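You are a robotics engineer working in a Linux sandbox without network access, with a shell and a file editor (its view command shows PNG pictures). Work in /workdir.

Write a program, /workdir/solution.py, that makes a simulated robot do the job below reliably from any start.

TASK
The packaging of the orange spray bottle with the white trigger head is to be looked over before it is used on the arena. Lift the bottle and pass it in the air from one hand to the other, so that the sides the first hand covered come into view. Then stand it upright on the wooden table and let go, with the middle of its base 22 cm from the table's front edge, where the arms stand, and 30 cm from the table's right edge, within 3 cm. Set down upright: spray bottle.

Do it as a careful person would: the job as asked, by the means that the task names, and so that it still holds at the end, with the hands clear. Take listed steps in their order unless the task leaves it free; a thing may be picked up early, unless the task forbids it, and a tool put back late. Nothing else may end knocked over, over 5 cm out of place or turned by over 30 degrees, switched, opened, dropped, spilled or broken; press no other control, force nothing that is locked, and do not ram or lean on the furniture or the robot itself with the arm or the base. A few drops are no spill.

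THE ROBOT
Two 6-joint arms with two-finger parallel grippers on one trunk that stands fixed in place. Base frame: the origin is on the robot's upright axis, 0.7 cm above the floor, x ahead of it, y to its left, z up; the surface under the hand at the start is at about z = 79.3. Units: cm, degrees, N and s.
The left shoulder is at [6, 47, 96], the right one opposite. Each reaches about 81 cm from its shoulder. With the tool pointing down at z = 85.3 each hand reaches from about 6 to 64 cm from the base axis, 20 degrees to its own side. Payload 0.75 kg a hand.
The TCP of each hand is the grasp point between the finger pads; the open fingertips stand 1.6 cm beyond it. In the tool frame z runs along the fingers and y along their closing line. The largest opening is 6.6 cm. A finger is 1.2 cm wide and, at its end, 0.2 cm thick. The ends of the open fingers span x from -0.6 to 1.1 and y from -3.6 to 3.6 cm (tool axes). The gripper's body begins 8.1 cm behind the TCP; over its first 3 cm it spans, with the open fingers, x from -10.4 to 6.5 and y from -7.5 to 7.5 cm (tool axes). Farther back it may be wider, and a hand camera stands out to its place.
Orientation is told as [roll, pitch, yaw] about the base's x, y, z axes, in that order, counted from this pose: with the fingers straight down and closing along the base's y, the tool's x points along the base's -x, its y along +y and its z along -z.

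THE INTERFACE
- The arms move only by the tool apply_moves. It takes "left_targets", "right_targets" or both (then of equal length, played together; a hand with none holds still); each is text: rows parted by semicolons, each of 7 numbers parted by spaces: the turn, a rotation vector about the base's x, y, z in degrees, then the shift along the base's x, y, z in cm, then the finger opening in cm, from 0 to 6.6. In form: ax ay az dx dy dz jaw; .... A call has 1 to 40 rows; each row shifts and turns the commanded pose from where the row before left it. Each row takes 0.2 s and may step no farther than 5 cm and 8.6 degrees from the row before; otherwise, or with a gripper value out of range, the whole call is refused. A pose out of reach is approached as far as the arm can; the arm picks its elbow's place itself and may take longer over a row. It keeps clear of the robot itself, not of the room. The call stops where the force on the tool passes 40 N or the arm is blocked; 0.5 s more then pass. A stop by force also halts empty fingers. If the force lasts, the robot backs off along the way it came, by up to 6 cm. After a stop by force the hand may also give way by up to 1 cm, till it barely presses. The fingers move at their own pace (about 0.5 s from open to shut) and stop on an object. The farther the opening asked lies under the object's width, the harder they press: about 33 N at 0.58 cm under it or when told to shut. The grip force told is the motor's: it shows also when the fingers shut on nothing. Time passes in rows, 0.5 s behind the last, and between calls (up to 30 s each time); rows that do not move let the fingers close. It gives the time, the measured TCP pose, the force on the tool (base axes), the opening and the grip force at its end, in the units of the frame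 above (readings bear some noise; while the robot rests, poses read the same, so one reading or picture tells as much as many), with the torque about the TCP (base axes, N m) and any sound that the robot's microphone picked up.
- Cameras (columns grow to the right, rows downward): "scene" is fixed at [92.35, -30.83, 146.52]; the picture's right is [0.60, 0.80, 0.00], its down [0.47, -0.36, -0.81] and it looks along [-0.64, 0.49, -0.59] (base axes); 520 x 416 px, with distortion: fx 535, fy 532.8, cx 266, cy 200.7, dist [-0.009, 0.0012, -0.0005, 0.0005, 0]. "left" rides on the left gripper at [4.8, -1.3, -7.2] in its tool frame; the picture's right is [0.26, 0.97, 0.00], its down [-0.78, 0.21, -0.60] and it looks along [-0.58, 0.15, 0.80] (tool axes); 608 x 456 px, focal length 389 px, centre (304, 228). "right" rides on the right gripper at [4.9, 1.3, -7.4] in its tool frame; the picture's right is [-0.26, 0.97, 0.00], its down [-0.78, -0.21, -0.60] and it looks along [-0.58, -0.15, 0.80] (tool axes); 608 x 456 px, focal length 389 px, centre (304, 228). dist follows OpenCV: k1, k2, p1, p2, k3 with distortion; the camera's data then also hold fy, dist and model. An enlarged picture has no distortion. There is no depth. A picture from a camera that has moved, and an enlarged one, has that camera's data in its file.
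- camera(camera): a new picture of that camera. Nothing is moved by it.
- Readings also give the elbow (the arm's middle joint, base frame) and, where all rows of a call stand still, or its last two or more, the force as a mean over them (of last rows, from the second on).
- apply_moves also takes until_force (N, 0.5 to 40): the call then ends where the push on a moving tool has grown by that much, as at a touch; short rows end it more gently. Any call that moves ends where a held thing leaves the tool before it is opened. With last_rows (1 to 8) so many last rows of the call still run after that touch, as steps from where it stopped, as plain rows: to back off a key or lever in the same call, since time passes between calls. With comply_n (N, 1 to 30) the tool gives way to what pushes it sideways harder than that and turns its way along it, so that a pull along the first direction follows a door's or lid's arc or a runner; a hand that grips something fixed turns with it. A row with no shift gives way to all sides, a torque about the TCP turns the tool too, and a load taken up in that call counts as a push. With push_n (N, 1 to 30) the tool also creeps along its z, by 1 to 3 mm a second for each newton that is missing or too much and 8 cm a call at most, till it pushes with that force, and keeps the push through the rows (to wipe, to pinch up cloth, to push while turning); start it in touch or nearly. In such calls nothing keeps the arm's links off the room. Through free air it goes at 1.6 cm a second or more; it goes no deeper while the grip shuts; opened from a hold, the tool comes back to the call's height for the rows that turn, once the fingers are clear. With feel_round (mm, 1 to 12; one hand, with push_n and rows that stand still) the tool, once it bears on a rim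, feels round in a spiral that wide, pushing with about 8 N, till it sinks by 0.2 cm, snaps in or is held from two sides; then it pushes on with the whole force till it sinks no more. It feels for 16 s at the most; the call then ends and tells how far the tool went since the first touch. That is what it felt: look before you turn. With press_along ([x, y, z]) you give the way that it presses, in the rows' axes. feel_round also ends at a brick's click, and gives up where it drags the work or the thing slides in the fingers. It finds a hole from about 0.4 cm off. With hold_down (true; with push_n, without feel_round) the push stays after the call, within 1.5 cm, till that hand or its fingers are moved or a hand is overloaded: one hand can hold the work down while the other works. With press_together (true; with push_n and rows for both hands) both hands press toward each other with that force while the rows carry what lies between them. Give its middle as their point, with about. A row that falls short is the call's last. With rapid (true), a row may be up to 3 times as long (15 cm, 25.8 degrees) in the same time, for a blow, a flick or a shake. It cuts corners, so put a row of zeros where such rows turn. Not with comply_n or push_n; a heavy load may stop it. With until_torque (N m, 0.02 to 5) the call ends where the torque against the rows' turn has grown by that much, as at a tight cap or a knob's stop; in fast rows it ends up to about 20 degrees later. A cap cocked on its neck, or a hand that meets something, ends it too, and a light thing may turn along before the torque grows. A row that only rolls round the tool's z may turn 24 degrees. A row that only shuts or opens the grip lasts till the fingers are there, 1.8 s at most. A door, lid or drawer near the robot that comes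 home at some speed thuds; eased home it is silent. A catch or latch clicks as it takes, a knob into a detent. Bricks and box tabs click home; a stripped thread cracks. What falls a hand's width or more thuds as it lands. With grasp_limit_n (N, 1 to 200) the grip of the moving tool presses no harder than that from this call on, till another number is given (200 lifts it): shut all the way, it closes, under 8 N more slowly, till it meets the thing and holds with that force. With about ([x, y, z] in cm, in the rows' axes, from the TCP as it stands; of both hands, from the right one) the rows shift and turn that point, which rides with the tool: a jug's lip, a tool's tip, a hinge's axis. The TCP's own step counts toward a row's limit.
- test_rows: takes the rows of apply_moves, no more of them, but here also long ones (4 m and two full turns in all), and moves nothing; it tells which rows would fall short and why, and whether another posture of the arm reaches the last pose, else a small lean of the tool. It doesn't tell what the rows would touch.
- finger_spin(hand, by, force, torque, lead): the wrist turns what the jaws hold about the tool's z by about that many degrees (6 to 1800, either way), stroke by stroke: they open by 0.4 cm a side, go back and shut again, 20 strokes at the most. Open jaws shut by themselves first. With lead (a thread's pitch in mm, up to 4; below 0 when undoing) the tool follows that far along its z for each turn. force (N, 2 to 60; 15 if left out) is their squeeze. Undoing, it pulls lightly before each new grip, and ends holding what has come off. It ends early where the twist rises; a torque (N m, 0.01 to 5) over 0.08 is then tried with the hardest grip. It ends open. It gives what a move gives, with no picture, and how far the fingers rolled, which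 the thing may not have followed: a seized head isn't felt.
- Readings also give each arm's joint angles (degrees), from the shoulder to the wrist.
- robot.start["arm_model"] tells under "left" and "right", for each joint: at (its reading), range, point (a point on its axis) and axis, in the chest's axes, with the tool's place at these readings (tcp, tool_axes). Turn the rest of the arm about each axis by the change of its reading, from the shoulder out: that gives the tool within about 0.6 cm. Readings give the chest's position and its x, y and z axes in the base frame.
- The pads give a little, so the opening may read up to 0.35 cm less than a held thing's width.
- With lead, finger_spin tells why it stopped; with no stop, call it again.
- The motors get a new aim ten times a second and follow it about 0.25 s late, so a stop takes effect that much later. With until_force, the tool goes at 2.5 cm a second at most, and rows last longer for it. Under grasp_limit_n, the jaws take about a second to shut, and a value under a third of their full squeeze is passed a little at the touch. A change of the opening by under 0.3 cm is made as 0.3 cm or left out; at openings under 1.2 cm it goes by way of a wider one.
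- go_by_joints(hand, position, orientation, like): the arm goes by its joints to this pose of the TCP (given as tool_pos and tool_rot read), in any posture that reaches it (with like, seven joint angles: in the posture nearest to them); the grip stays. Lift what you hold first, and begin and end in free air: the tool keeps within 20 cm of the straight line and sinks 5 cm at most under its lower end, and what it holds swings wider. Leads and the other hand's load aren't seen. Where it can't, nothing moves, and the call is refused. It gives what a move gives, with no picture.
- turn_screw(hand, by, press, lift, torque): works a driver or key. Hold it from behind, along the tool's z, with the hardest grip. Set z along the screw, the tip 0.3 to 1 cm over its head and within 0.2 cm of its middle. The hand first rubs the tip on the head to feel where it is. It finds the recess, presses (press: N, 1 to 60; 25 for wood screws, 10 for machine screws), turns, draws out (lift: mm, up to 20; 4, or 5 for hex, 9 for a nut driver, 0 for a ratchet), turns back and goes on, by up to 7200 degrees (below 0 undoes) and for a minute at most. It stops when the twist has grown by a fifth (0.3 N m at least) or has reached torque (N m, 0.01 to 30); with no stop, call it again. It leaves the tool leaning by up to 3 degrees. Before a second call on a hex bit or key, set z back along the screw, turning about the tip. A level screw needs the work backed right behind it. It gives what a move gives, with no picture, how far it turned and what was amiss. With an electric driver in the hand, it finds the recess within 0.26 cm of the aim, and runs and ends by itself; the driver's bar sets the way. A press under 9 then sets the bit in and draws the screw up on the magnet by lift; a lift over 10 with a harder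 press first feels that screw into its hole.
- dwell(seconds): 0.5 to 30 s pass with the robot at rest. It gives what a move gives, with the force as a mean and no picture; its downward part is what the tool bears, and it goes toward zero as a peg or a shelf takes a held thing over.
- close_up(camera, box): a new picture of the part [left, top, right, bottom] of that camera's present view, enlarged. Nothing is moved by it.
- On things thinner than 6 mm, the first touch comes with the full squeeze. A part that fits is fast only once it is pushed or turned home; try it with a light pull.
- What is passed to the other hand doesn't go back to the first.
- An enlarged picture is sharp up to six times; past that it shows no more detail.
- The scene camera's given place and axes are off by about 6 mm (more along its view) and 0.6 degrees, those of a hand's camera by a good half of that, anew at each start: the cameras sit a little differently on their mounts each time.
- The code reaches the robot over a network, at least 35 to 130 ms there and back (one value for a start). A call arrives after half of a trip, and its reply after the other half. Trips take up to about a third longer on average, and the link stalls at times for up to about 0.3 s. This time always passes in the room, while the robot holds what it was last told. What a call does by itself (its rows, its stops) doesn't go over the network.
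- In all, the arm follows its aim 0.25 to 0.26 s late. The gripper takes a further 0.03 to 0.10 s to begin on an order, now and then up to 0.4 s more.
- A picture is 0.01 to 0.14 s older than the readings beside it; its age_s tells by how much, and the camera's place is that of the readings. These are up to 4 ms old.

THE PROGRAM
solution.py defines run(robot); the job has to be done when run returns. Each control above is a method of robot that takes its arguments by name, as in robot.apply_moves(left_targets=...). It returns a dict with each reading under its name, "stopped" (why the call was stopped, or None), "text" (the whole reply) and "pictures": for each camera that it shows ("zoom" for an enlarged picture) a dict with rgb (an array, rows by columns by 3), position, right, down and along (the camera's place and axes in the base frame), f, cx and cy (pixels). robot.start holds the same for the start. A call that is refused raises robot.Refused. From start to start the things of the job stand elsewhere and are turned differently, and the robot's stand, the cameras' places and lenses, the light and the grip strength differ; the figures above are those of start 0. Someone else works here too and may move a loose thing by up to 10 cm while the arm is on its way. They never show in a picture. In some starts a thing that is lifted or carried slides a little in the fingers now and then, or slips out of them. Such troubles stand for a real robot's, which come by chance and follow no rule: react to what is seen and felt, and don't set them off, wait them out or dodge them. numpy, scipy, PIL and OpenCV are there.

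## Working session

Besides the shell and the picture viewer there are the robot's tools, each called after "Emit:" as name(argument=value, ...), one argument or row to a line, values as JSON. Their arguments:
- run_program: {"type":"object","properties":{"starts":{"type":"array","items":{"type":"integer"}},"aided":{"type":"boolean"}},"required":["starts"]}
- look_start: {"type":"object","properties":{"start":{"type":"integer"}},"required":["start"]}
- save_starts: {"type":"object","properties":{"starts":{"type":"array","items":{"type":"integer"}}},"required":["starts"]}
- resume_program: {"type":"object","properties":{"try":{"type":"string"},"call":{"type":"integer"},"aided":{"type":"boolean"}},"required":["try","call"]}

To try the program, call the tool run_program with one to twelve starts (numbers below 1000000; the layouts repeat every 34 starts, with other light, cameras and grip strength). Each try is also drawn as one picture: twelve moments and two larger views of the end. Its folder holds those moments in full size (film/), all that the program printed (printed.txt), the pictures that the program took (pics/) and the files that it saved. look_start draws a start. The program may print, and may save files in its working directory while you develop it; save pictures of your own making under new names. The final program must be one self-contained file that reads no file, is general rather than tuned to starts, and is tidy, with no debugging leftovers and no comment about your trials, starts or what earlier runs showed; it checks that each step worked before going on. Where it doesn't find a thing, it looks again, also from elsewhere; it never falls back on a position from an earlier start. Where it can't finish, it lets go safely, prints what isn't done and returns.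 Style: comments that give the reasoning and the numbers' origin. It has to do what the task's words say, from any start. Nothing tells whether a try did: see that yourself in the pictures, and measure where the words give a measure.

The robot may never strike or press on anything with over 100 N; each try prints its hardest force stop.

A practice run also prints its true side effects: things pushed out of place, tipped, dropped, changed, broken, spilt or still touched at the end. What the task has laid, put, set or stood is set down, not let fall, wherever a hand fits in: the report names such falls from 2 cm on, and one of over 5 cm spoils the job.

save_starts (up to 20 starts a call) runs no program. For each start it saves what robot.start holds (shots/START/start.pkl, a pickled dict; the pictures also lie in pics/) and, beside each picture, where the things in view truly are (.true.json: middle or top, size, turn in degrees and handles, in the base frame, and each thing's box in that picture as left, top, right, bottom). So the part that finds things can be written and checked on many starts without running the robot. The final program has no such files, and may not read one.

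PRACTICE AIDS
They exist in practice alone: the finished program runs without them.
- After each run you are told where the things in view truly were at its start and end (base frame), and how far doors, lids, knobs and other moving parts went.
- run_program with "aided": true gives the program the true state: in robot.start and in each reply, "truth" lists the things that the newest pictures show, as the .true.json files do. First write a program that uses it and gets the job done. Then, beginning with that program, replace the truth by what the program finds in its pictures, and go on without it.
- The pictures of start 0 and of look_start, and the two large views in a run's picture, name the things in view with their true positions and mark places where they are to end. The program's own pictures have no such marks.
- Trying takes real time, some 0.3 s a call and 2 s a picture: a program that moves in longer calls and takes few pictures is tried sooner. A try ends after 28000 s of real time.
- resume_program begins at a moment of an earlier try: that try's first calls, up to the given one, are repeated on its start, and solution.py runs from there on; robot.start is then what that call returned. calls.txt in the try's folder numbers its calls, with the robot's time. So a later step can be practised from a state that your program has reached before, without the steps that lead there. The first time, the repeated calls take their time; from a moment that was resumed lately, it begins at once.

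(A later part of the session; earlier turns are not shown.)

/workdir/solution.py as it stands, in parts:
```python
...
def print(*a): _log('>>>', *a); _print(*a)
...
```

Emit:
run_program(
  starts=[0,6,15,4],
  aided=true,
)

```text
start 0: the program ran to its end; ended at 357 s after 256 calls; force stops 0; side effects: none; picture: runs/018_start0/film.png
truly, at the start (base frame, cm): small spray bottle middle [48.5, 9.0, 90.5], turned -86.0 degrees; table front strip top [38.7, 35.3, 79.3], turned -86.0 degrees; blue armour brick middle [60.4, 61.5, 83.5], turned 29.0 degrees; trophy cup middle [61.5, -8.3, 84.5], turned -96.0 degrees; small spray bottle trigger middle [48.3, 12.1, 97.3], turned to -0.0 degrees (shut 0.0, open 20.0); green flipper toy robot rear wheels middle [60.8, 61.6, 80.4], turned to -0.0 degrees (shut 0.0, open 360.0); red score dial middle [64.1, -20.9, 81.0], turned to 0.0 degrees (shut 0.0, open 200.0); grey flywheel middle [63.8, 80.0, 83.7], turned to 0.0 degrees (shut 0.0, open 360.0); green flipper toy robot middle [64.0, 63.4, 81.2], turned 29.0 degrees; blue score dial middle [64.6, -30.0, 81.0], turned to 0.0 degrees (shut 0.0, open 200.0); grey scoop of the green robot middle [65.5, 64.2, 81.7], turned to -0.0 degrees (shut 0.0, open 70.0)
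truly, at the end (base frame, cm): small spray bottle middle [49.6, -8.1, 90.5], turned -114.0 degrees; table front strip top [38.7, 35.3, 79.3], turned -86.0 degrees; small spray bottle trigger middle [50.8, -5.3, 97.3], turned to -0.0 degrees (shut 0.0, open 20.0); blue armour brick middle [60.0, 24.1, 83.5], turned 14.0 degrees; white flipper toy robot rear wheels middle [60.4, 24.2, 80.4], turned to -0.0 degrees (shut 0.0, open 360.0); blue score dial middle [64.6, -30.0, 81.0], turned to 0.0 degrees (shut 0.0, open 200.0); white flipper toy robot middle [64.0, 25.1, 81.2], turned 14.0 degrees
truly, parts that move: small spray bottle trigger turns from 0 (shut) to 20 (open) degrees: -0 at the start, -0 to -0 on the way, -0 at the end; green flipper toy robot rear wheels turns from 0 (shut) to 360 (open) degrees: -0 at the start, -0 to -0 on the way, -0 at the end; red score dial turns from 0 (shut) to 200 (open) degrees: 0 at the start, 0 to 0 on the way, 0 at the end; grey flywheel turns from 0 (shut) to 360 (open) degrees: 0 at the start, 0 to 0 on the way, 0 at the end; blue score dial turns from 0 (shut) to 200 (open) degrees: 0 at the start, 0 to 0 on the way, 0 at the end; grey scoop of the green robot turns from 0 (shut) to 70 (open) degrees: -0 at the start, -0 to -0 on the way, -0 at the end; white flipper toy robot rear wheels turns from 0 (shut) to 360 (open) degrees: -0 at the start, -0 to -0 on the way, -0 at the end; grey scoop of the white robot turns from 0 (shut) to 70 (open) degrees: -0 at the start, -0 to -0 on the way, -0 at the end
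Trouble: the left hand doesn't get to its place
Trouble: the left hand doesn't get to its place
Trouble: the hands can't meet
The bottle stands 21.9 cm from the front edge and 29.9 cm from the right edge.
Done: the bottle was passed from hand to hand and stands at its place.

start 6: the program ran to its end; ended at 229 s after 151 calls; force stops 0; side effects: none; picture: runs/018_start6/film.png
truly, at the start (base frame, cm): small spray bottle middle [43.9, 0.2, 90.9], turned -94.0 degrees; table front strip top [38.9, 26.5, 79.6], turned -94.0 degrees; blue armour brick middle [63.7, 49.7, 83.8], turned 21.0 degrees; trophy cup middle [56.0, -19.7, 84.9], turned -104.0 degrees; small spray bottle trigger middle [44.1, 3.2, 97.7], turned to -0.0 degrees (shut 0.0, open 20.0); grey flywheel middle [69.4, 67.6, 84.0], turned to 0.0 degrees (shut 0.0, open 360.0); red score dial middle [56.9, -32.5, 81.3], turned to 0.0 degrees (shut 0.0, open 200.0); green flipper toy robot middle [67.5, 51.2, 81.5], turned 21.0 degrees; blue score dial middle [56.3, -41.6, 81.3], turned to 0.0 degrees (shut 0.0, open 200.0)
truly, at the end (base frame, cm): small spray bottle middle [44.9, -17.9, 90.9], turned -146.0 degrees; table front strip top [38.9, 26.5, 79.6], turned -94.0 degrees; small spray bottle trigger middle [47.4, -16.2, 97.7], turned to -0.0 degrees (shut 0.0, open 20.0); red score dial middle [56.9, -32.5, 81.3], turned to 0.0 degrees (shut 0.0, open 200.0); trophy cup middle [57.0, -20.4, 84.9], turned -91.0 degrees; blue armour brick middle [63.7, 49.7, 83.8], turned 21.0 degrees; blue armour brick middle [58.6, 12.7, 83.8], turned 6.0 degrees
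truly, parts that move: small spray bottle trigger turns from 0 (shut) to 20 (open) degrees: -0 at the start, -0 to -0 on the way, -0 at the end; grey flywheel turns from 0 (shut) to 360 (open) degrees: 0 at the start, 0 to 0 on the way, 0 at the end; red score dial turns from 0 (shut) to 200 (open) degrees: 0 at the start, 0 to 0 on the way, 0 at the end; blue score dial turns from 0 (shut) to 200 (open) degrees: 0 at the start, 0 to 0 on the way, 0 at the end; grey scoop of the white robot turns from 0 (shut) to 70 (open) degrees: -0 at the start, -0 to -0 on the way, -0 at the end; white flipper toy robot rear wheels turns from 0 (shut) to 360 (open) degrees: -0 at the start, -0 to -0 on the way, -0 at the end; white flipper toy robot front wheels turns from 0 (shut) to 360 (open) degrees: -0 at the start, -0 to -0 on the way, -0 at the end
Trouble: the right hand has lost the bottle
Trouble: the right hand has lost the bottle
The bottle stands 22.2 cm from the front edge and 30.1 cm from the right edge.
Done: the bottle was passed from hand to hand and stands at its place.

start 15: the program ran to its end; ended at 275 s after 166 calls; force stops 0; side effects: spray tipped; spray on the floor; spray was dropped, not set down; picture: runs/018_start15/film.png
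truly, at the start (base frame, cm): small spray bottle middle [36.9, 13.5, 90.8], turned -84.0 degrees; table front strip top [36.6, 38.3, 79.6], turned -84.0 degrees; small spray bottle trigger middle [36.6, 16.5, 97.6], turned to -0.0 degrees (shut 0.0, open 20.0); blue armour brick middle [58.3, 27.9, 83.7], turned 16.0 degrees; white flipper toy robot rear wheels middle [58.7, 28.0, 80.7], turned to -0.0 degrees (shut 0.0, open 360.0); trophy cup middle [60.9, -4.5, 84.8], turned -94.0 degrees; white flipper toy robot middle [62.2, 29.0, 81.5], turned 16.0 degrees; grey scoop of the white robot middle [63.9, 29.4, 82.0], turned to -0.0 degrees (shut 0.0, open 70.0); red score dial middle [63.9, -17.0, 81.3], turned to 0.0 degrees (shut 0.0, open 200.0); blue score dial middle [64.8, -26.1, 81.3], turned to 0.0 degrees (shut 0.0, open 200.0)
truly, at the end (base frame, cm): table front strip top [36.6, 38.3, 79.6], turned -84.0 degrees; blue armour brick middle [58.3, 27.9, 83.7], turned 16.0 degrees; white flipper toy robot rear wheels middle [58.7, 28.0, 80.7], turned to -0.0 degrees (shut 0.0, open 360.0); white flipper toy robot middle [62.2, 29.0, 81.5], turned 16.0 degrees; grey scoop of the white robot middle [63.9, 29.4, 82.0], turned to -0.0 degrees (shut 0.0, open 70.0); white flipper toy robot front wheels middle [62.9, 29.1, 80.7], turned to -0.0 degrees (shut 0.0, open 360.0); blue score dial middle [64.8, -26.1, 81.3], turned to 0.0 degrees (shut 0.0, open 200.0)
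truly, parts that move: small spray bottle trigger turns from 0 (shut) to 20 (open) degrees: -0 at the start, -0 to -0 on the way, -0 at the end; white flipper toy robot rear wheels turns from 0 (shut) to 360 (open) degrees: -0 at the start, -0 to -0 on the way, -0 at the end; grey scoop of the white robot turns from 0 (shut) to 70 (open) degrees: -0 at the start, -0 to -0 on the way, -0 at the end; red score dial turns from 0 (shut) to 200 (open) degrees: 0 at the start, 0 to 0 on the way, 0 at the end; blue score dial turns from 0 (shut) to 200 (open) degrees: 0 at the start, 0 to 0 on the way, 0 at the end; white flipper toy robot front wheels turns from 0 (shut) to 360 (open) degrees: -0 at the start, -0 to -0 on the way, -0 at the end; green flipper toy robot rear wheels turns from 0 (shut) to 360 (open) degrees: -0 at the start, -0 to -0 on the way, -0 at the end; dial turns from 0 (shut) to 355 (open) degrees: 0 at the start, 0 to 0 on the way, 0 at the end
Trouble: the left hand has lost the bottle
Trouble: the bottle is nowhere in sight
Trouble: the bottle is nowhere in sight
Trouble: the bottle is nowhere in sight
Trouble: the bottle is nowhere in sight
Trouble: the bottle is nowhere in sight
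Not done: the bottle is neither passed from hand to hand nor stood at its place.

start 4: the program ran to its end; ended at 229 s after 153 calls; force stops 0; side effects: spray tipped; spray is still touched; spray trigger is still touched; picture: runs/018_start4/film.png
truly, at the start (base frame, cm): small spray bottle middle [36.1, 15.0, 90.6], turned -86.0 degrees; table front strip top [37.1, 32.9, 79.4], turned -86.0 degrees; small spray bottle trigger middle [35.9, 18.0, 97.4], turned to -0.0 degrees (shut 0.0, open 20.0); blue armour brick middle [58.5, 21.9, 83.6], turned 14.0 degrees; trophy cup middle [60.3, -10.5, 84.6], turned -96.0 degrees; white flipper toy robot rear wheels middle [58.9, 22.0, 80.5], turned to -0.0 degrees (shut 0.0, open 360.0); white flipper toy robot middle [62.5, 22.9, 81.3], turned 14.0 degrees; red score dial middle [63.0, -23.0, 81.1], turned to 0.0 degrees (shut 0.0, open 200.0); blue score dial middle [63.7, -32.1, 81.1], turned to 0.0 degrees (shut 0.0, open 200.0)
truly, at the end (base frame, cm): small spray bottle middle [36.9, 37.2, 121.0], turned 16.0 degrees; table front strip top [37.1, 32.9, 79.4], turned -86.0 degrees; small spray bottle trigger middle [32.4, 37.9, 115.1], turned to -0.0 degrees (shut 0.0, open 20.0)
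truly, parts that move: small spray bottle trigger turns from 0 (shut) to 20 (open) degrees: -0 at the start, -0 to -0 on the way, -0 at the end; white flipper toy robot rear wheels turns from 0 (shut) to 360 (open) degrees: -0 at the start, -0 to 933.6 on the way, 933.6 at the end; red score dial turns from 0 (shut) to 200 (open) degrees: 0 at the start, 0 to 0 on the way, 0 at the end; blue score dial turns from 0 (shut) to 200 (open) degrees: 0 at the start, 0 to 0 on the way, 0 at the end; grey scoop of the white robot turns from 0 (shut) to 70 (open) degrees: -0 at the start, -0 to -0 on the way, -0 at the end; white flipper toy robot front wheels turns from 0 (shut) to 360 (open) degrees: -0 at the start, -0 to 660.8 on the way, 660.8 at the end; green flipper toy robot rear wheels turns from 0 (shut) to 360 (open) degrees: -0 at the start, -0 to -0 on the way, -0 at the end; grey scoop of the green robot turns from 0 (shut) to 70 (open) degrees: -0 at the start, -0 to -0 on the way, -0 at the end
Trouble: the bottle is nowhere in sight
Trouble: the bottle is nowhere in sight
Trouble: the bottle is nowhere in sight
Trouble: the bottle is nowhere in sight
Trouble: the bottle is nowhere in sight
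Not done: the bottle is neither passed from hand to hand nor stood at its place.
```

```bash
cd /workdir && for s in 4 15; do echo == $s; n=$(grep -n "BAD" runs/018_start$s/log.txt | grep scene | head -1 | cut -d: -f1); sed -n "/KNOCKED/,${n}p" runs/018_start$s/log.txt | grep -v "0.   0.  -0.5" | cut -c1-165 | tail -19; done; ls runs/018_start4/film
```

```text
== 4
>>> KNOCKED 0
  look 35 scene BAD 82 0.35 0.55 mid [50.  15.3 82.1] foot 82.7 yaw 68 tilt [35.5 85.9] tcp  | TRUE mid [51.  16.  81.7] foot 77.9 yaw 77 tilt 95
== 15
>>> KNOCKED 20
  look 35 scene BAD 116 0.49 0.57 mid [53.  15.5 82.6] foot 83.3 yaw 113 tilt [-36.5  86. ] tcp  | TRUE mid [54.9 14.8 81.8] foot 78.1 yaw 111 tilt 95
00_0s.png
01_28s.png
02_46s.png
03_71s.png
04_96s.png
05_117s.png
06_134s.png
07_151s.png
08_173s.png
09_192s.png
10_211s.png
11_229s.png
```

View /workdir/runs/018_start4/film.png

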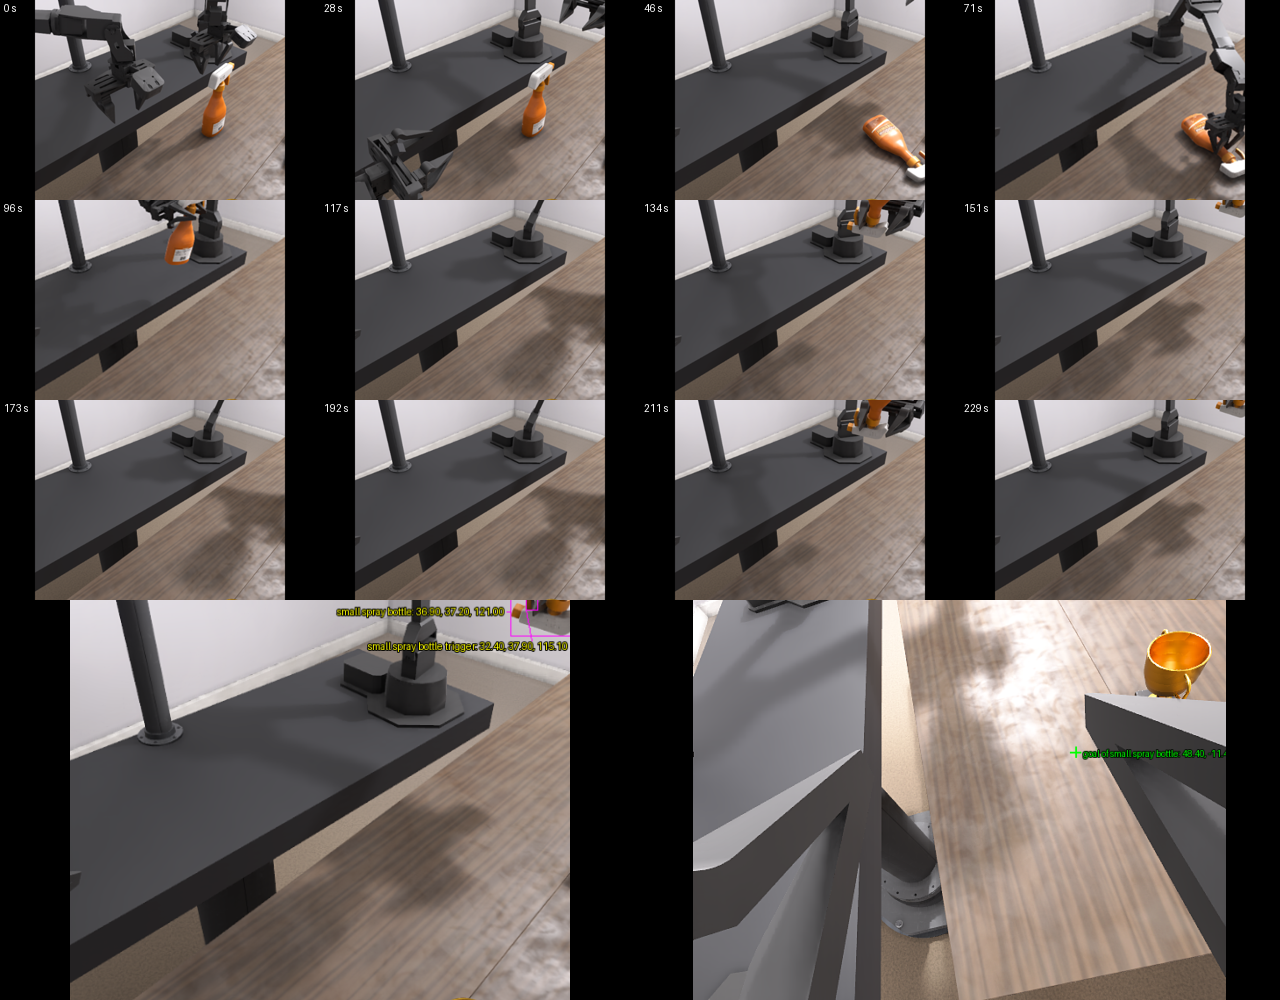

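```bash
cd /workdir && for s in 4 15; do echo == $s; n=$(awk '/w [23]\.[0-9]* [23][0-9]\./{l=NR} END{print l}' runs/018_start$s/log.txt); sed -n "$((n-16)),$((n+6))p" runs/018_start$s/log.txt | grep -v "0.   0.  -0.5" | cut -c1-175; done; echo == 6; grep -B3 "lost" runs/018_start6/log.txt | cut -c1-175; echo == 0; grep -B1 "Trouble" runs/018_start0/log.txt | cut -c1-150
```

```text
== 4
  look 46 left  102 0.80 0.95 mid [50.5 16.2 81.6] foot 82.7 yaw 77 tilt [21.  93.5] tcp [-0.2  0.6 14.6] | TRUE mid [51.  16.  81.7] foot 77.9 yaw 77 tilt 95
#47 68s l 3 [0. 0. 0.] -> [53.6 15.1 82.3] F [-8.  5.  3.] w 3.33 20.6 
  look 48 left  66 0.73 0.94 mid [50.5 15.9 81.6] foot 82.6 yaw 77 tilt [21.4 92.8] tcp [ 0.2  0.5 14.6] | TRUE mid [50.9 15.7 81.7] foot 78.0 yaw 73 tilt 95
#49 71s l 7 [-0.7  0.2  3.1] -> [52.4 15.5 82.8] F [ 23. -13.  -7.] w 3.28 20.2 
#50 72s l 6 [-0.5  0.1  4.9] -> [52.  15.5 87.3] F [ 20. -12.  -7.] w 3.22 19.2 
#51 76s l 13 [-0.4  6.8  0.3] -> [51.5 21.9 88.1] F [ 16. -11.  -9.] w 3.19 18.2 
#52 77s l 6 [-2.  -0.1  2.3] -> [49.7 22.  90.5] F [ 15. -12.  -7.] w 3.14 16.9 
#53 79s l 7 [-2.7 -1.   2.1] -> [47.1 20.9 92.9] F [ 13. -11. -11.] w 3.08 20.2 
#54 82s l 7 [-3.2 -0.8  1.3] -> [44.1 20.1 95. ] F [  9. -11.   1.] w 2.88 21.4 
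#55 84s l 6 [-3.6 -0.9 -0.1] -> [40.5 19.3 95.8] F [ 3. -1.  1.] w 2.86 21.0 
#56 86s l 7 [-3.4 -1.2 -1.1] -> [37.1 18.1 94.8] F [1. 0. 1.] w 2.86 21.0 
  look 57 left BAD 6 0.08 0.48 mid [37.7 17.9 90.8] foot 79.6 yaw 107 tilt [0.2 0.2] tcp [ 0.1  0.6 14.8] | TRUE mid [38.1 18.  90.7] foot 79.0 yaw 107 tilt 18
  look 61 left BAD 5 0.06 0.51 mid [37.7 17.6 90.8] foot 79.6 yaw 107 tilt [ 0.8 -1.7] tcp [ 0.1  0.6 14.8] | TRUE mid [38.  17.8 90.7] foot 79.1 yaw 107 tilt 19
#62 90s l 2 [0.  0.  1.2] -> [37.  17.8 94.8] F [-0. -2.  0.] w 2.86 21.2 
#63 92s l 3 [0. 0. 0.] -> [37.  17.8 94.8] F [-0.  2. -1.] w 4.45 0.0 
#64 94s l 6 [-7.  -0.6  1.7] -> [30.2 17.3 95.4] F [  4. -10. -13.] w 4.48 0.3 
#65 96s l 8 [-5.  -0.3 19.1] -> [ 25.2  16.5 114.1] F [  2.  -2. -14.] w 4.51 0.6 
#66 97s r 2 [-0.   0.  -0.3] -> [ 37.4 -36.2 115.1] F [15. -5.  4.] w 6.61 0.1 
#67 101s JOINTS left [-12.6  -5.9   0.  102.4  64.3  99.3  77.3] -> [-12.4  -5.6   0.  102.5  62.8  99.4  77.7] [ 37.6  36.  114.2] None
#68 102s l 2 [ 0.1 -0.1  0.7] -> [ 37.8  35.9 114.7] F [-2. -1. -4.] w 6.55 0.0 
== 15
  look 58 left BAD 7 0.10 0.49 mid [42.3  9.1 90.5] foot 79.2 yaw 110 tilt [ 0.9 -1.7] tcp [ 0.3  1.4 15.1] | TRUE mid [42.9  9.5 91. ] foot 79.3 yaw 116 tilt 9
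#59 82s l 2 [0.  0.  1.2] -> [40.4  7.8 94.1] F [ 1. -1. -2.] w 2.79 33.3 
#60 84s l 3 [0. 0. 0.] -> [40.4  7.9 94. ] F [-1.  1. -3.] w 4.49 0.0 
#61 86s l 6 [-7.  -0.7  2. ] -> [33.5  6.8 95.5] F [  6. -16.  -8.] w 4.49 0.1 
#62 88s l 8 [-5.  -0.5 19.6] -> [ 28.7   5.9 114.8] F [ 3.  0. -8.] w 4.49 0.1 
#63 89s r 2 [-0.   0.  -0.3] -> [ 38.8 -36.7 117. ] F [10. -4.  4.] w 6.6 0.1 
#64 92s JOINTS left [-11.9  -5.7   0.  101.9  62.2  96.8  79. ] -> [-11.7  -5.8   0.  101.9  61.7  97.   78.6] [ 38.2  35.9 114.1] None
#65 94s l 2 [0.2 0.1 0.2] -> [ 38.4  36.  114.2] F [-4. -0.  2.] w 6.6 0.0 
  look 66 scene  173 0.86 0.89 mid [42.4 10.6 92.2] foot 80.9 yaw 115 tilt [0.1 0.3] tcp  | TRUE mid [44.4  9.9 90.8] foot 79.6 yaw 115 tilt 0
#67 97s l 8 [  1.5 -19.5   0.3] -> [ 39.7  16.8 114.1] F [-10.   8.  -6.] w 6.6 0.1 
  look 68 left  142 0.79 0.79 mid [43.9 10.  91.7] foot 80.5 yaw 115 tilt [-0.1 -0.3] tcp [ 8.   1.1 34. ] | TRUE mid [44.4  9.9 90.8] foot 79.6 yaw 115 tilt 0
#69 99s l 6 [ 3.1 -4.4 -8.3] -> [ 43.2  12.4 106.1] F [-2.  2.  5.] w 6.6 0.0 
  look 70 left  174 0.87 0.93 mid [43.9  9.8 91.4] foot 80.1 yaw 115 tilt [-0.1 -0.1] tcp [ 2.8 -0.3 26.4] | TRUE mid [44.4  9.9 90.8] foot 79.6 yaw 115 tilt 0
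#71 101s l 6 [ 0.7 -2.5 -6.2] -> [ 44.    9.8 100.1] F [ 4. -0.  6.] w 6.6 0.0 
  look 72 left  150 0.75 0.90 mid [43.9  9.7 91.2] foot 79.9 yaw 115 tilt [-0.2 -0.2] tcp [ 0.1 -0.1 20.7] | TRUE mid [44.4  9.9 90.8] foot 79.6 yaw 115 tilt 0
#73 102s l 2 [-0.2  0.1 -0.4] -> [43.8  9.9 99.7] F [ 3. -1.  6.] w 6.6 0.0 
#74 104s l 3 [0. 0. 0.] -> [43.8  9.9 99.7] F [-1.  1.  4.] w 2.38 33.1 
  look 75 left  50 0.85 0.96 mid [43.8  9.3 91. ] foot 79.8 yaw 100 tilt [ 0.4 -0.3] tcp [ 0.8 -0.  20.5] | TRUE mid [44.4  9.6 90.8] foot 79.6 yaw 98 tilt 0
#76 107s l 9 [ 0.1 -0.1  7.6] -> [ 44.    9.7 105.1] F [-1. -0. -0.] w 0.0 25.1 stopped in row 9 (left hand): the held thing left the tool; the commanded p
>>> Trouble: the left hand has lost the bottle
#77 108s r 2 [ 0.   0.  -0.1] -> [ 38.8 -36.7 117. ] F [ 4. -2.  5.] w 6.6 0.0  thud, thud
#78 109s l 3 [0. 0. 0.] -> [ 44.    9.7 105.1] F [-1. -0. -0.] w 6.56 0.0 
#79 111s l 7 [-0.8  6.2  5.1] -> [ 43.7  15.6 109.5] F [13. -7. -0.] w 6.56 0.2 
== 6
  look 48 right BAD 43 0.40 0.75 mid [30.4  2.7 82.1] foot 83.2 yaw 88 tilt [ -3.6 -95.6] tcp [-0.3 -0.5 14.7] | TRUE mid [30.1  2.8 81.9] foot 78.1 yaw 87 tilt 95
#49 70s r 7 [0.7 0.  2.5] -> [27.5  2.8 84.3] F [ -9. -18.  -2.] w 2.73 32.7 
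#50 73s r 15 [ -0.4 -20.    0.3] -> [ 27.2 -11.   84.4] F [2. 3. 1.] w 0.0 24.1 stopped in row 9 (right hand): the held thing left the tool; the commanded 
>>> Trouble: the right hand has lost the bottle
--
#66 102s r 3 [0. 0. 0.] -> [27.1 -6.2 82.6] F [ -5. -11.   5.] w 2.78 33.6 
  look 67 right BAD 39 0.36 0.76 mid [30.1 -5.3 82.2] foot 83.0 yaw 102 tilt [ 19.9 -91.8] tcp [-0.5 -0.8 14.4] | TRUE mid [30.2 -5.2 81.9] foot 78.1 yaw 102 tilt 95
#68 104s r 5 [0.6 0.2 1.7] -> [27.5 -5.8 84.5] F [1. 3. 2.] w 0.0 26.0 stopped in row 5 (right hand): the held thing left the tool; the commanded 
>>> Trouble: the right hand has lost the bottle
== 0
#93 136s l 19 [-3.7 10.8 -1.3] -> [ 43.6  13.9 107.2] F [ 13. -13.  -4.] w 2.36 32.4 
>>> Trouble: the left hand doesn't get to its place
--
#136 195s l 16 [ 0.9 -1.1  0.6] -> [ 40.2   6.  107.8] F [  8. -10.  -3.] w 2.36 33.0 
>>> Trouble: the left hand doesn't get to its place
--
  look 171 left  52 0.81 0.93 mid [40.5  7.6 98.4] foot 87.2 yaw 161 tilt [ 0.1 -0.8] tcp [ 0.3 -0.2 20.1] | TRUE mid [40.   7.8 98.1] foot 86.9 yaw 1
>>> Trouble: the hands can't meet
```

```bash
cd /workdir && ls runs/018_start15/film; grep -h -B1 -A2 "held thing left" runs/01[1-7]_*/log.txt | grep -v look | grep -v ">>>" | cut -c1-135 | sed 's/stopped in row/ROW/; s/(left hand): the held.*//' | head -40; cat runs/018_start15/printed.txt | head -3; ls runs/018_start15 | grep -v fit_
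```

```text
00_0s.png
01_28s.png
02_54s.png
03_77s.png
04_94s.png
05_115s.png
06_140s.png
07_166s.png
08_193s.png
09_218s.png
10_250s.png
11_275s.png
#32 40s l 9 [ 0.2 -0.   7.6] -> [ 36.8  12.8 105.4] F [-1.  0. -2.] w 0.0 25.2 ROW 8 
#33 42s r 7 [ 0.4 -6.9  3.4] -> [ 40.7 -26.9 105.5] F [ 0.  3. -8.] w 6.6 0.1 
--
#50 61s l 9 [0.2 0.  7.6] -> [ 35.5  13.4 104.4] F [  2.   0. -15.] w 2.38 33.3 
#51 63s l 4 [-0.   0.1  2.5] -> [ 35.3  13.5 107.8] F [-3.  1. -2.] w 0.0 24.5 ROW 4 
#52 65s l 3 [0. 0. 0.] -> [ 35.3  13.5 107.8] F [-1. -0.  1.] w 6.56 0.0 
--
#35 46s l 9 [-0.1 -0.   7.4] -> [ 53.4  31.8 106.8] F [-6. -2. -1.] w 0.0 15.5 ROW 9 
#36 48s r 6 [-0.  -7.   2.7] -> [ 40.4 -29.8 104.7] F [-2.  2. -9.] w 6.6 0.1 
--
#251 309s l 9 [-0.   0.2  7.2] -> [ 45.5   7.6 105.4] F [-1.  0.  1.] w 0.0 22.5 ROW 8 
#252 310s r 2 [ 0.2  0.6 -1.8] -> [ 36.4 -33.8 116.6] F [ 6. -3.  6.] w 6.58 0.0 
--
#96 144s l 9 [-0.2  0.   7.4] -> [ 40.6  19.4 106.2] F [-1. -1. -0.] w 0.0 16.7 ROW 8 
#97 146s r 2 [ 0.   0.  -0.1] -> [ 37.5 -36.2 115.2] F [-3.  1. -3.] w 6.61 0.0 
--
#113 164s l 9 [-0.2  0.   7.4] -> [ 40.   19.5 106. ] F [-0. -2.  0.] w 0.0 16.4 ROW 9 
#114 165s r 2 [ 0.   0.  -0.1] -> [ 37.5 -36.2 115.2] F [-4.  0. -1.] w 6.61 0.0 
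--
#83 122s l 9 [-0.   0.   7.5] -> [ 45.2  27.4 107.4] F [-6.  2. -4.] w 0.0 16.2 ROW 7 
#84 122s r 2 [-0.1 -0.  -0.1] -> [ 37.9 -35.9 115.2] F [ 6. -1.  5.] w 6.6 0.1 
--
#64 110s l 5 [-0.5 -0.2  2. ] -> [56.8 15.  82.8] F [ 21. -11.  -3.] w 2.99 26.3 
#65 112s l 6 [-0.9 -0.6  4.3] -> [55.9 14.1 86.9] F [-7.  3. -2.] w 0.0 25.6 ROW 6 
#66 113s r 2 [-0.5  0.4  0.2] -> [ 39.2 -36.9 116.5] F [14. -4.  4.] w 6.6 0.1 
Trouble: the left hand has lost the bottle
Trouble: the bottle is nowhere in sight
Trouble: the bottle is nowhere in sight
calls.txt
film
film.png
log.pkl
log.txt
pics
printed.txt
solution.py
```

View /workdir/runs/018_start15/film.png

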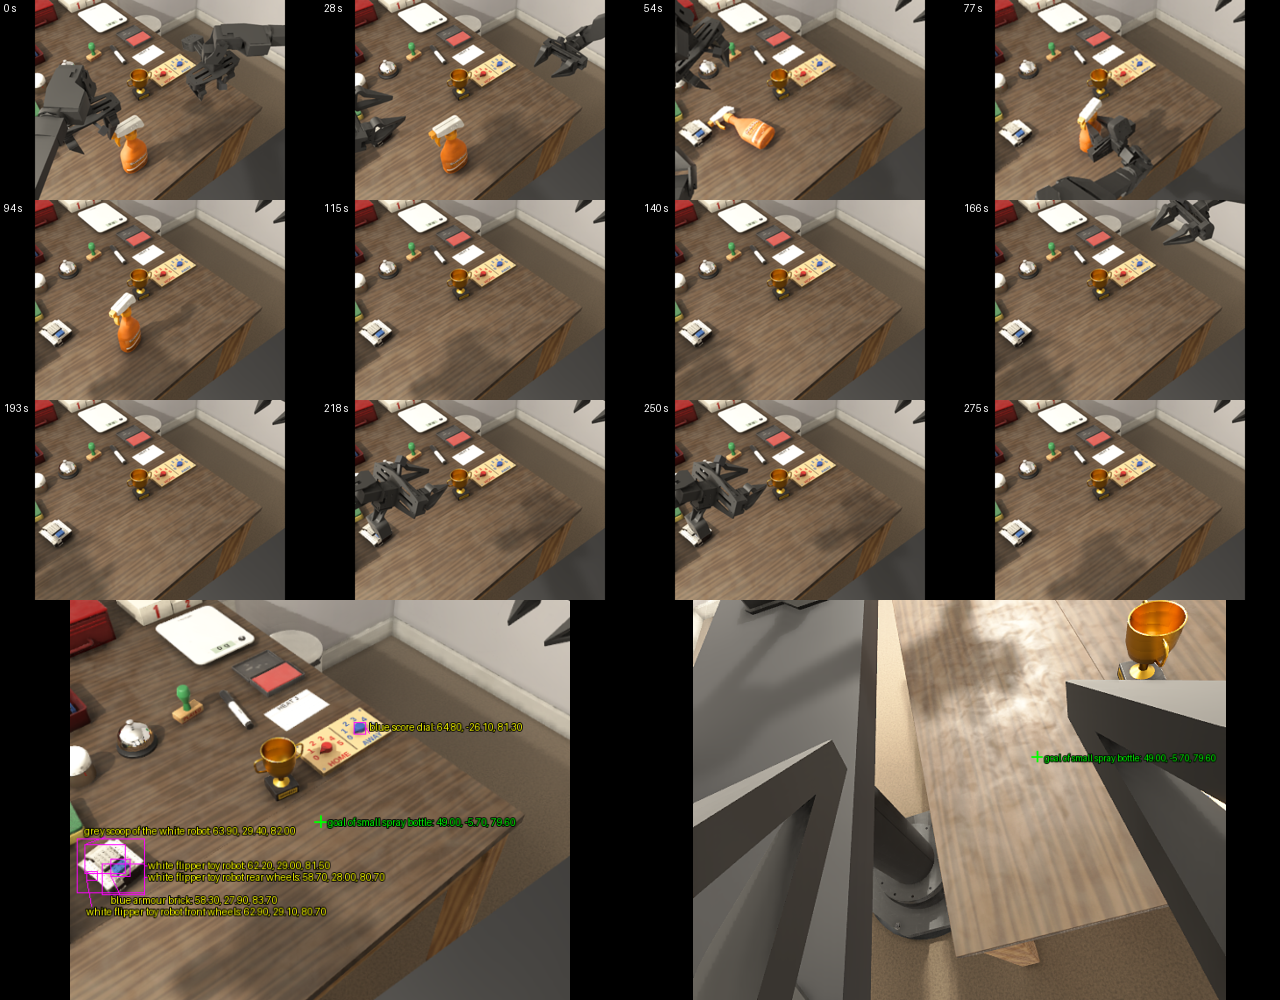

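```bash
cd /workdir && cat > dev/slip.py <<'E'
import numpy as np
JAW=__JAW__
def run(robot):
    def tr():
        o=robot.camera(camera='scene'); return [(t['centre'],t.get('yaw'),t.get('tilt')) for t in o['truth'] if t['name']=='small spray bottle']
    def go(zs):
        o=robot.apply_moves(left_targets='; '.join('0 0 0 0 0 %.3f %.2f'%(z,JAW) for z in zs))
        print(o['left_tool_pos'],o['left_gripper_width'],o['left_finger_force'],(o['stopped'] or '')[:60],tr()); return o
    go([0]*4); go([0]*2)
    o=go(list(7.6*-np.diff(np.cos(np.linspace(0,np.pi,9)))/2)+[0])
    if not o['stopped']: go([.7,1.3,.7,0])
    go([0]*3)
E
sed 's/__JAW__/0.0/' dev/slip.py > solution.py
```

```text
(no output)
```

Emit:
resume_program(
  try="018_start15",
  call=73,
  aided=true,
)

```text
start 15: the program ran to its end; ended at 109 s after 8 calls; force stops 0; side effects: spray tipped; spray is still touched; spray was dropped, not set down; picture: runs/019_start15/film.png
truly, at the start (base frame, cm): small spray bottle middle [36.9, 13.5, 90.8], turned -84.0 degrees; table front strip top [36.6, 38.3, 79.6], turned -84.0 degrees; small spray bottle trigger middle [36.6, 16.5, 97.6], turned to -0.0 degrees (shut 0.0, open 20.0); blue armour brick middle [58.3, 27.9, 83.7], turned 16.0 degrees; white flipper toy robot rear wheels middle [58.7, 28.0, 80.7], turned to -0.0 degrees (shut 0.0, open 360.0); trophy cup middle [60.9, -4.5, 84.8], turned -94.0 degrees; white flipper toy robot middle [62.2, 29.0, 81.5], turned 16.0 degrees; grey scoop of the white robot middle [63.9, 29.4, 82.0], turned to -0.0 degrees (shut 0.0, open 70.0); red score dial middle [63.9, -17.0, 81.3], turned to 0.0 degrees (shut 0.0, open 200.0); blue score dial middle [64.8, -26.1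, 81.3], turned to 0.0 degrees (shut 0.0, open 200.0)
truly, at the end (base frame, cm): small spray bottle middle [23.6, 8.7, 81.0], turned -84.0 degrees; table front strip top [36.6, 38.3, 79.6], turned -84.0 degrees; trophy cup middle [60.9, -4.5, 84.8], turned -94.0 degrees; blue armour brick middle [58.3, 27.9, 83.7], turned 16.0 degrees; white flipper toy robot rear wheels middle [58.7, 28.0, 80.7], turned to -0.0 degrees (shut 0.0, open 360.0); white flipper toy robot middle [62.2, 29.0, 81.5], turned 16.0 degrees; grey scoop of the white robot middle [63.9, 29.4, 82.0], turned to -0.0 degrees (shut 0.0, open 70.0); small spray bottle trigger middle [18.0, 11.4, 76.8], turned to -0.0 degrees (shut 0.0, open 20.0); red score dial middle [63.9, -17.0, 81.3], turned to 0.0 degrees (shut 0.0, open 200.0); blue score dial middle [64.8, -26.1, 81.3], turned to 0.0 degrees (shut 0.0, open 200.0)
truly, parts that move: small spray bottle trigger turns from 0 (shut) to 20 (open) degrees: -0 at the start, -0 to -0 on the way, -0 at the end; white flipper toy robot rear wheels turns from 0 (shut) to 360 (open) degrees: -0 at the start, -0 to -0 on the way, -0 at the end; grey scoop of the white robot turns from 0 (shut) to 70 (open) degrees: -0 at the start, -0 to -0 on the way, -0 at the end; red score dial turns from 0 (shut) to 200 (open) degrees: 0 at the start, 0 to 0 on the way, 0 at the end; blue score dial turns from 0 (shut) to 200 (open) degrees: 0 at the start, 0 to 0 on the way, 0 at the end; dial turns from 0 (shut) to 355 (open) degrees: 0 at the start, 0 to 0 on the way, 0 at the end; bell plunger slides from 0 (shut) to 6 (open) mm: -0 at the start, -0 to -0 on the way, -0 at the end
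[43.78, 9.9, 99.74] 2.38 33.0  [([44.3, 10.5, 90.8], -80.0, 0)]
[43.78, 9.9, 99.74] 2.38 32.8  [([44.3, 10.5, 90.8], -80.0, 0)]
[44.08, 9.79, 104.88] 0.0 25.1 stopped in row 9 (left hand): the held thing left the tool;  [([23.6, 8.7, 81.0], -84.0, 129)]
[44.08, 9.79, 104.88] 0.0 25.3  [([23.6, 8.7, 81.0], -84.0, 129)]
```

```bash
cd /workdir && sed 's/__JAW__/1.9/' dev/slip.py > solution.py
```

```text
(no output)
```

Emit:
resume_program(
  try="018_start15",
  call=73,
  aided=true,
)

```text
start 15: the program ran to its end; ended at 110 s after 10 calls; force stops 0; side effects: spray is still touched; picture: runs/020_start15/film.png
truly, at the start (base frame, cm): small spray bottle middle [36.9, 13.5, 90.8], turned -84.0 degrees; table front strip top [36.6, 38.3, 79.6], turned -84.0 degrees; small spray bottle trigger middle [36.6, 16.5, 97.6], turned to -0.0 degrees (shut 0.0, open 20.0); blue armour brick middle [58.3, 27.9, 83.7], turned 16.0 degrees; white flipper toy robot rear wheels middle [58.7, 28.0, 80.7], turned to -0.0 degrees (shut 0.0, open 360.0); trophy cup middle [60.9, -4.5, 84.8], turned -94.0 degrees; white flipper toy robot middle [62.2, 29.0, 81.5], turned 16.0 degrees; grey scoop of the white robot middle [63.9, 29.4, 82.0], turned to -0.0 degrees (shut 0.0, open 70.0); red score dial middle [63.9, -17.0, 81.3], turned to 0.0 degrees (shut 0.0, open 200.0); blue score dial middle [64.8, -26.1, 81.3], turned to 0.0 degrees (shut 0.0, open 200.0)
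truly, at the end (base frame, cm): small spray bottle middle [44.1, 10.7, 97.2], turned -81.0 degrees; small spray bottle trigger middle [43.9, 13.5, 104.1], turned to -0.0 degrees (shut 0.0, open 20.0); blue armour brick middle [58.3, 27.9, 83.7], turned 16.0 degrees; trophy cup middle [60.9, -4.5, 84.8], turned -94.0 degrees; white flipper toy robot rear wheels middle [58.7, 28.0, 80.7], turned to -0.0 degrees (shut 0.0, open 360.0); white flipper toy robot middle [62.2, 29.0, 81.5], turned 16.0 degrees; grey scoop of the white robot middle [63.9, 29.4, 82.0], turned to -0.0 degrees (shut 0.0, open 70.0); red score dial middle [63.9, -17.0, 81.3], turned to 0.0 degrees (shut 0.0, open 200.0); blue score dial middle [64.8, -26.1, 81.3], turned to 0.0 degrees (shut 0.0, open 200.0)
truly, parts that move: small spray bottle trigger turns from 0 (shut) to 20 (open) degrees: -0 at the start, -0 to -0 on the way, -0 at the end; white flipper toy robot rear wheels turns from 0 (shut) to 360 (open) degrees: -0 at the start, -0 to -0 on the way, -0 at the end; grey scoop of the white robot turns from 0 (shut) to 70 (open) degrees: -0 at the start, -0 to -0 on the way, -0 at the end; red score dial turns from 0 (shut) to 200 (open) degrees: 0 at the start, 0 to 0 on the way, 0 at the end; blue score dial turns from 0 (shut) to 200 (open) degrees: 0 at the start, 0 to 0 on the way, 0 at the end
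[43.78, 9.9, 99.74] 2.38 19.9  [([44.3, 10.5, 90.8], -80.0, 0)]
[43.78, 9.9, 99.74] 2.38 19.7  [([44.3, 10.5, 90.8], -80.0, 0)]
[44.09, 9.88, 103.62] 2.38 19.8  [([44.1, 10.7, 94.5], -81.0, 3)]
[44.19, 9.8, 106.36] 2.38 20.0  [([44.1, 10.7, 97.2], -81.0, 3)]
[44.19, 9.8, 106.36] 2.38 19.8  [([44.1, 10.7, 97.2], -81.0, 3)]
```

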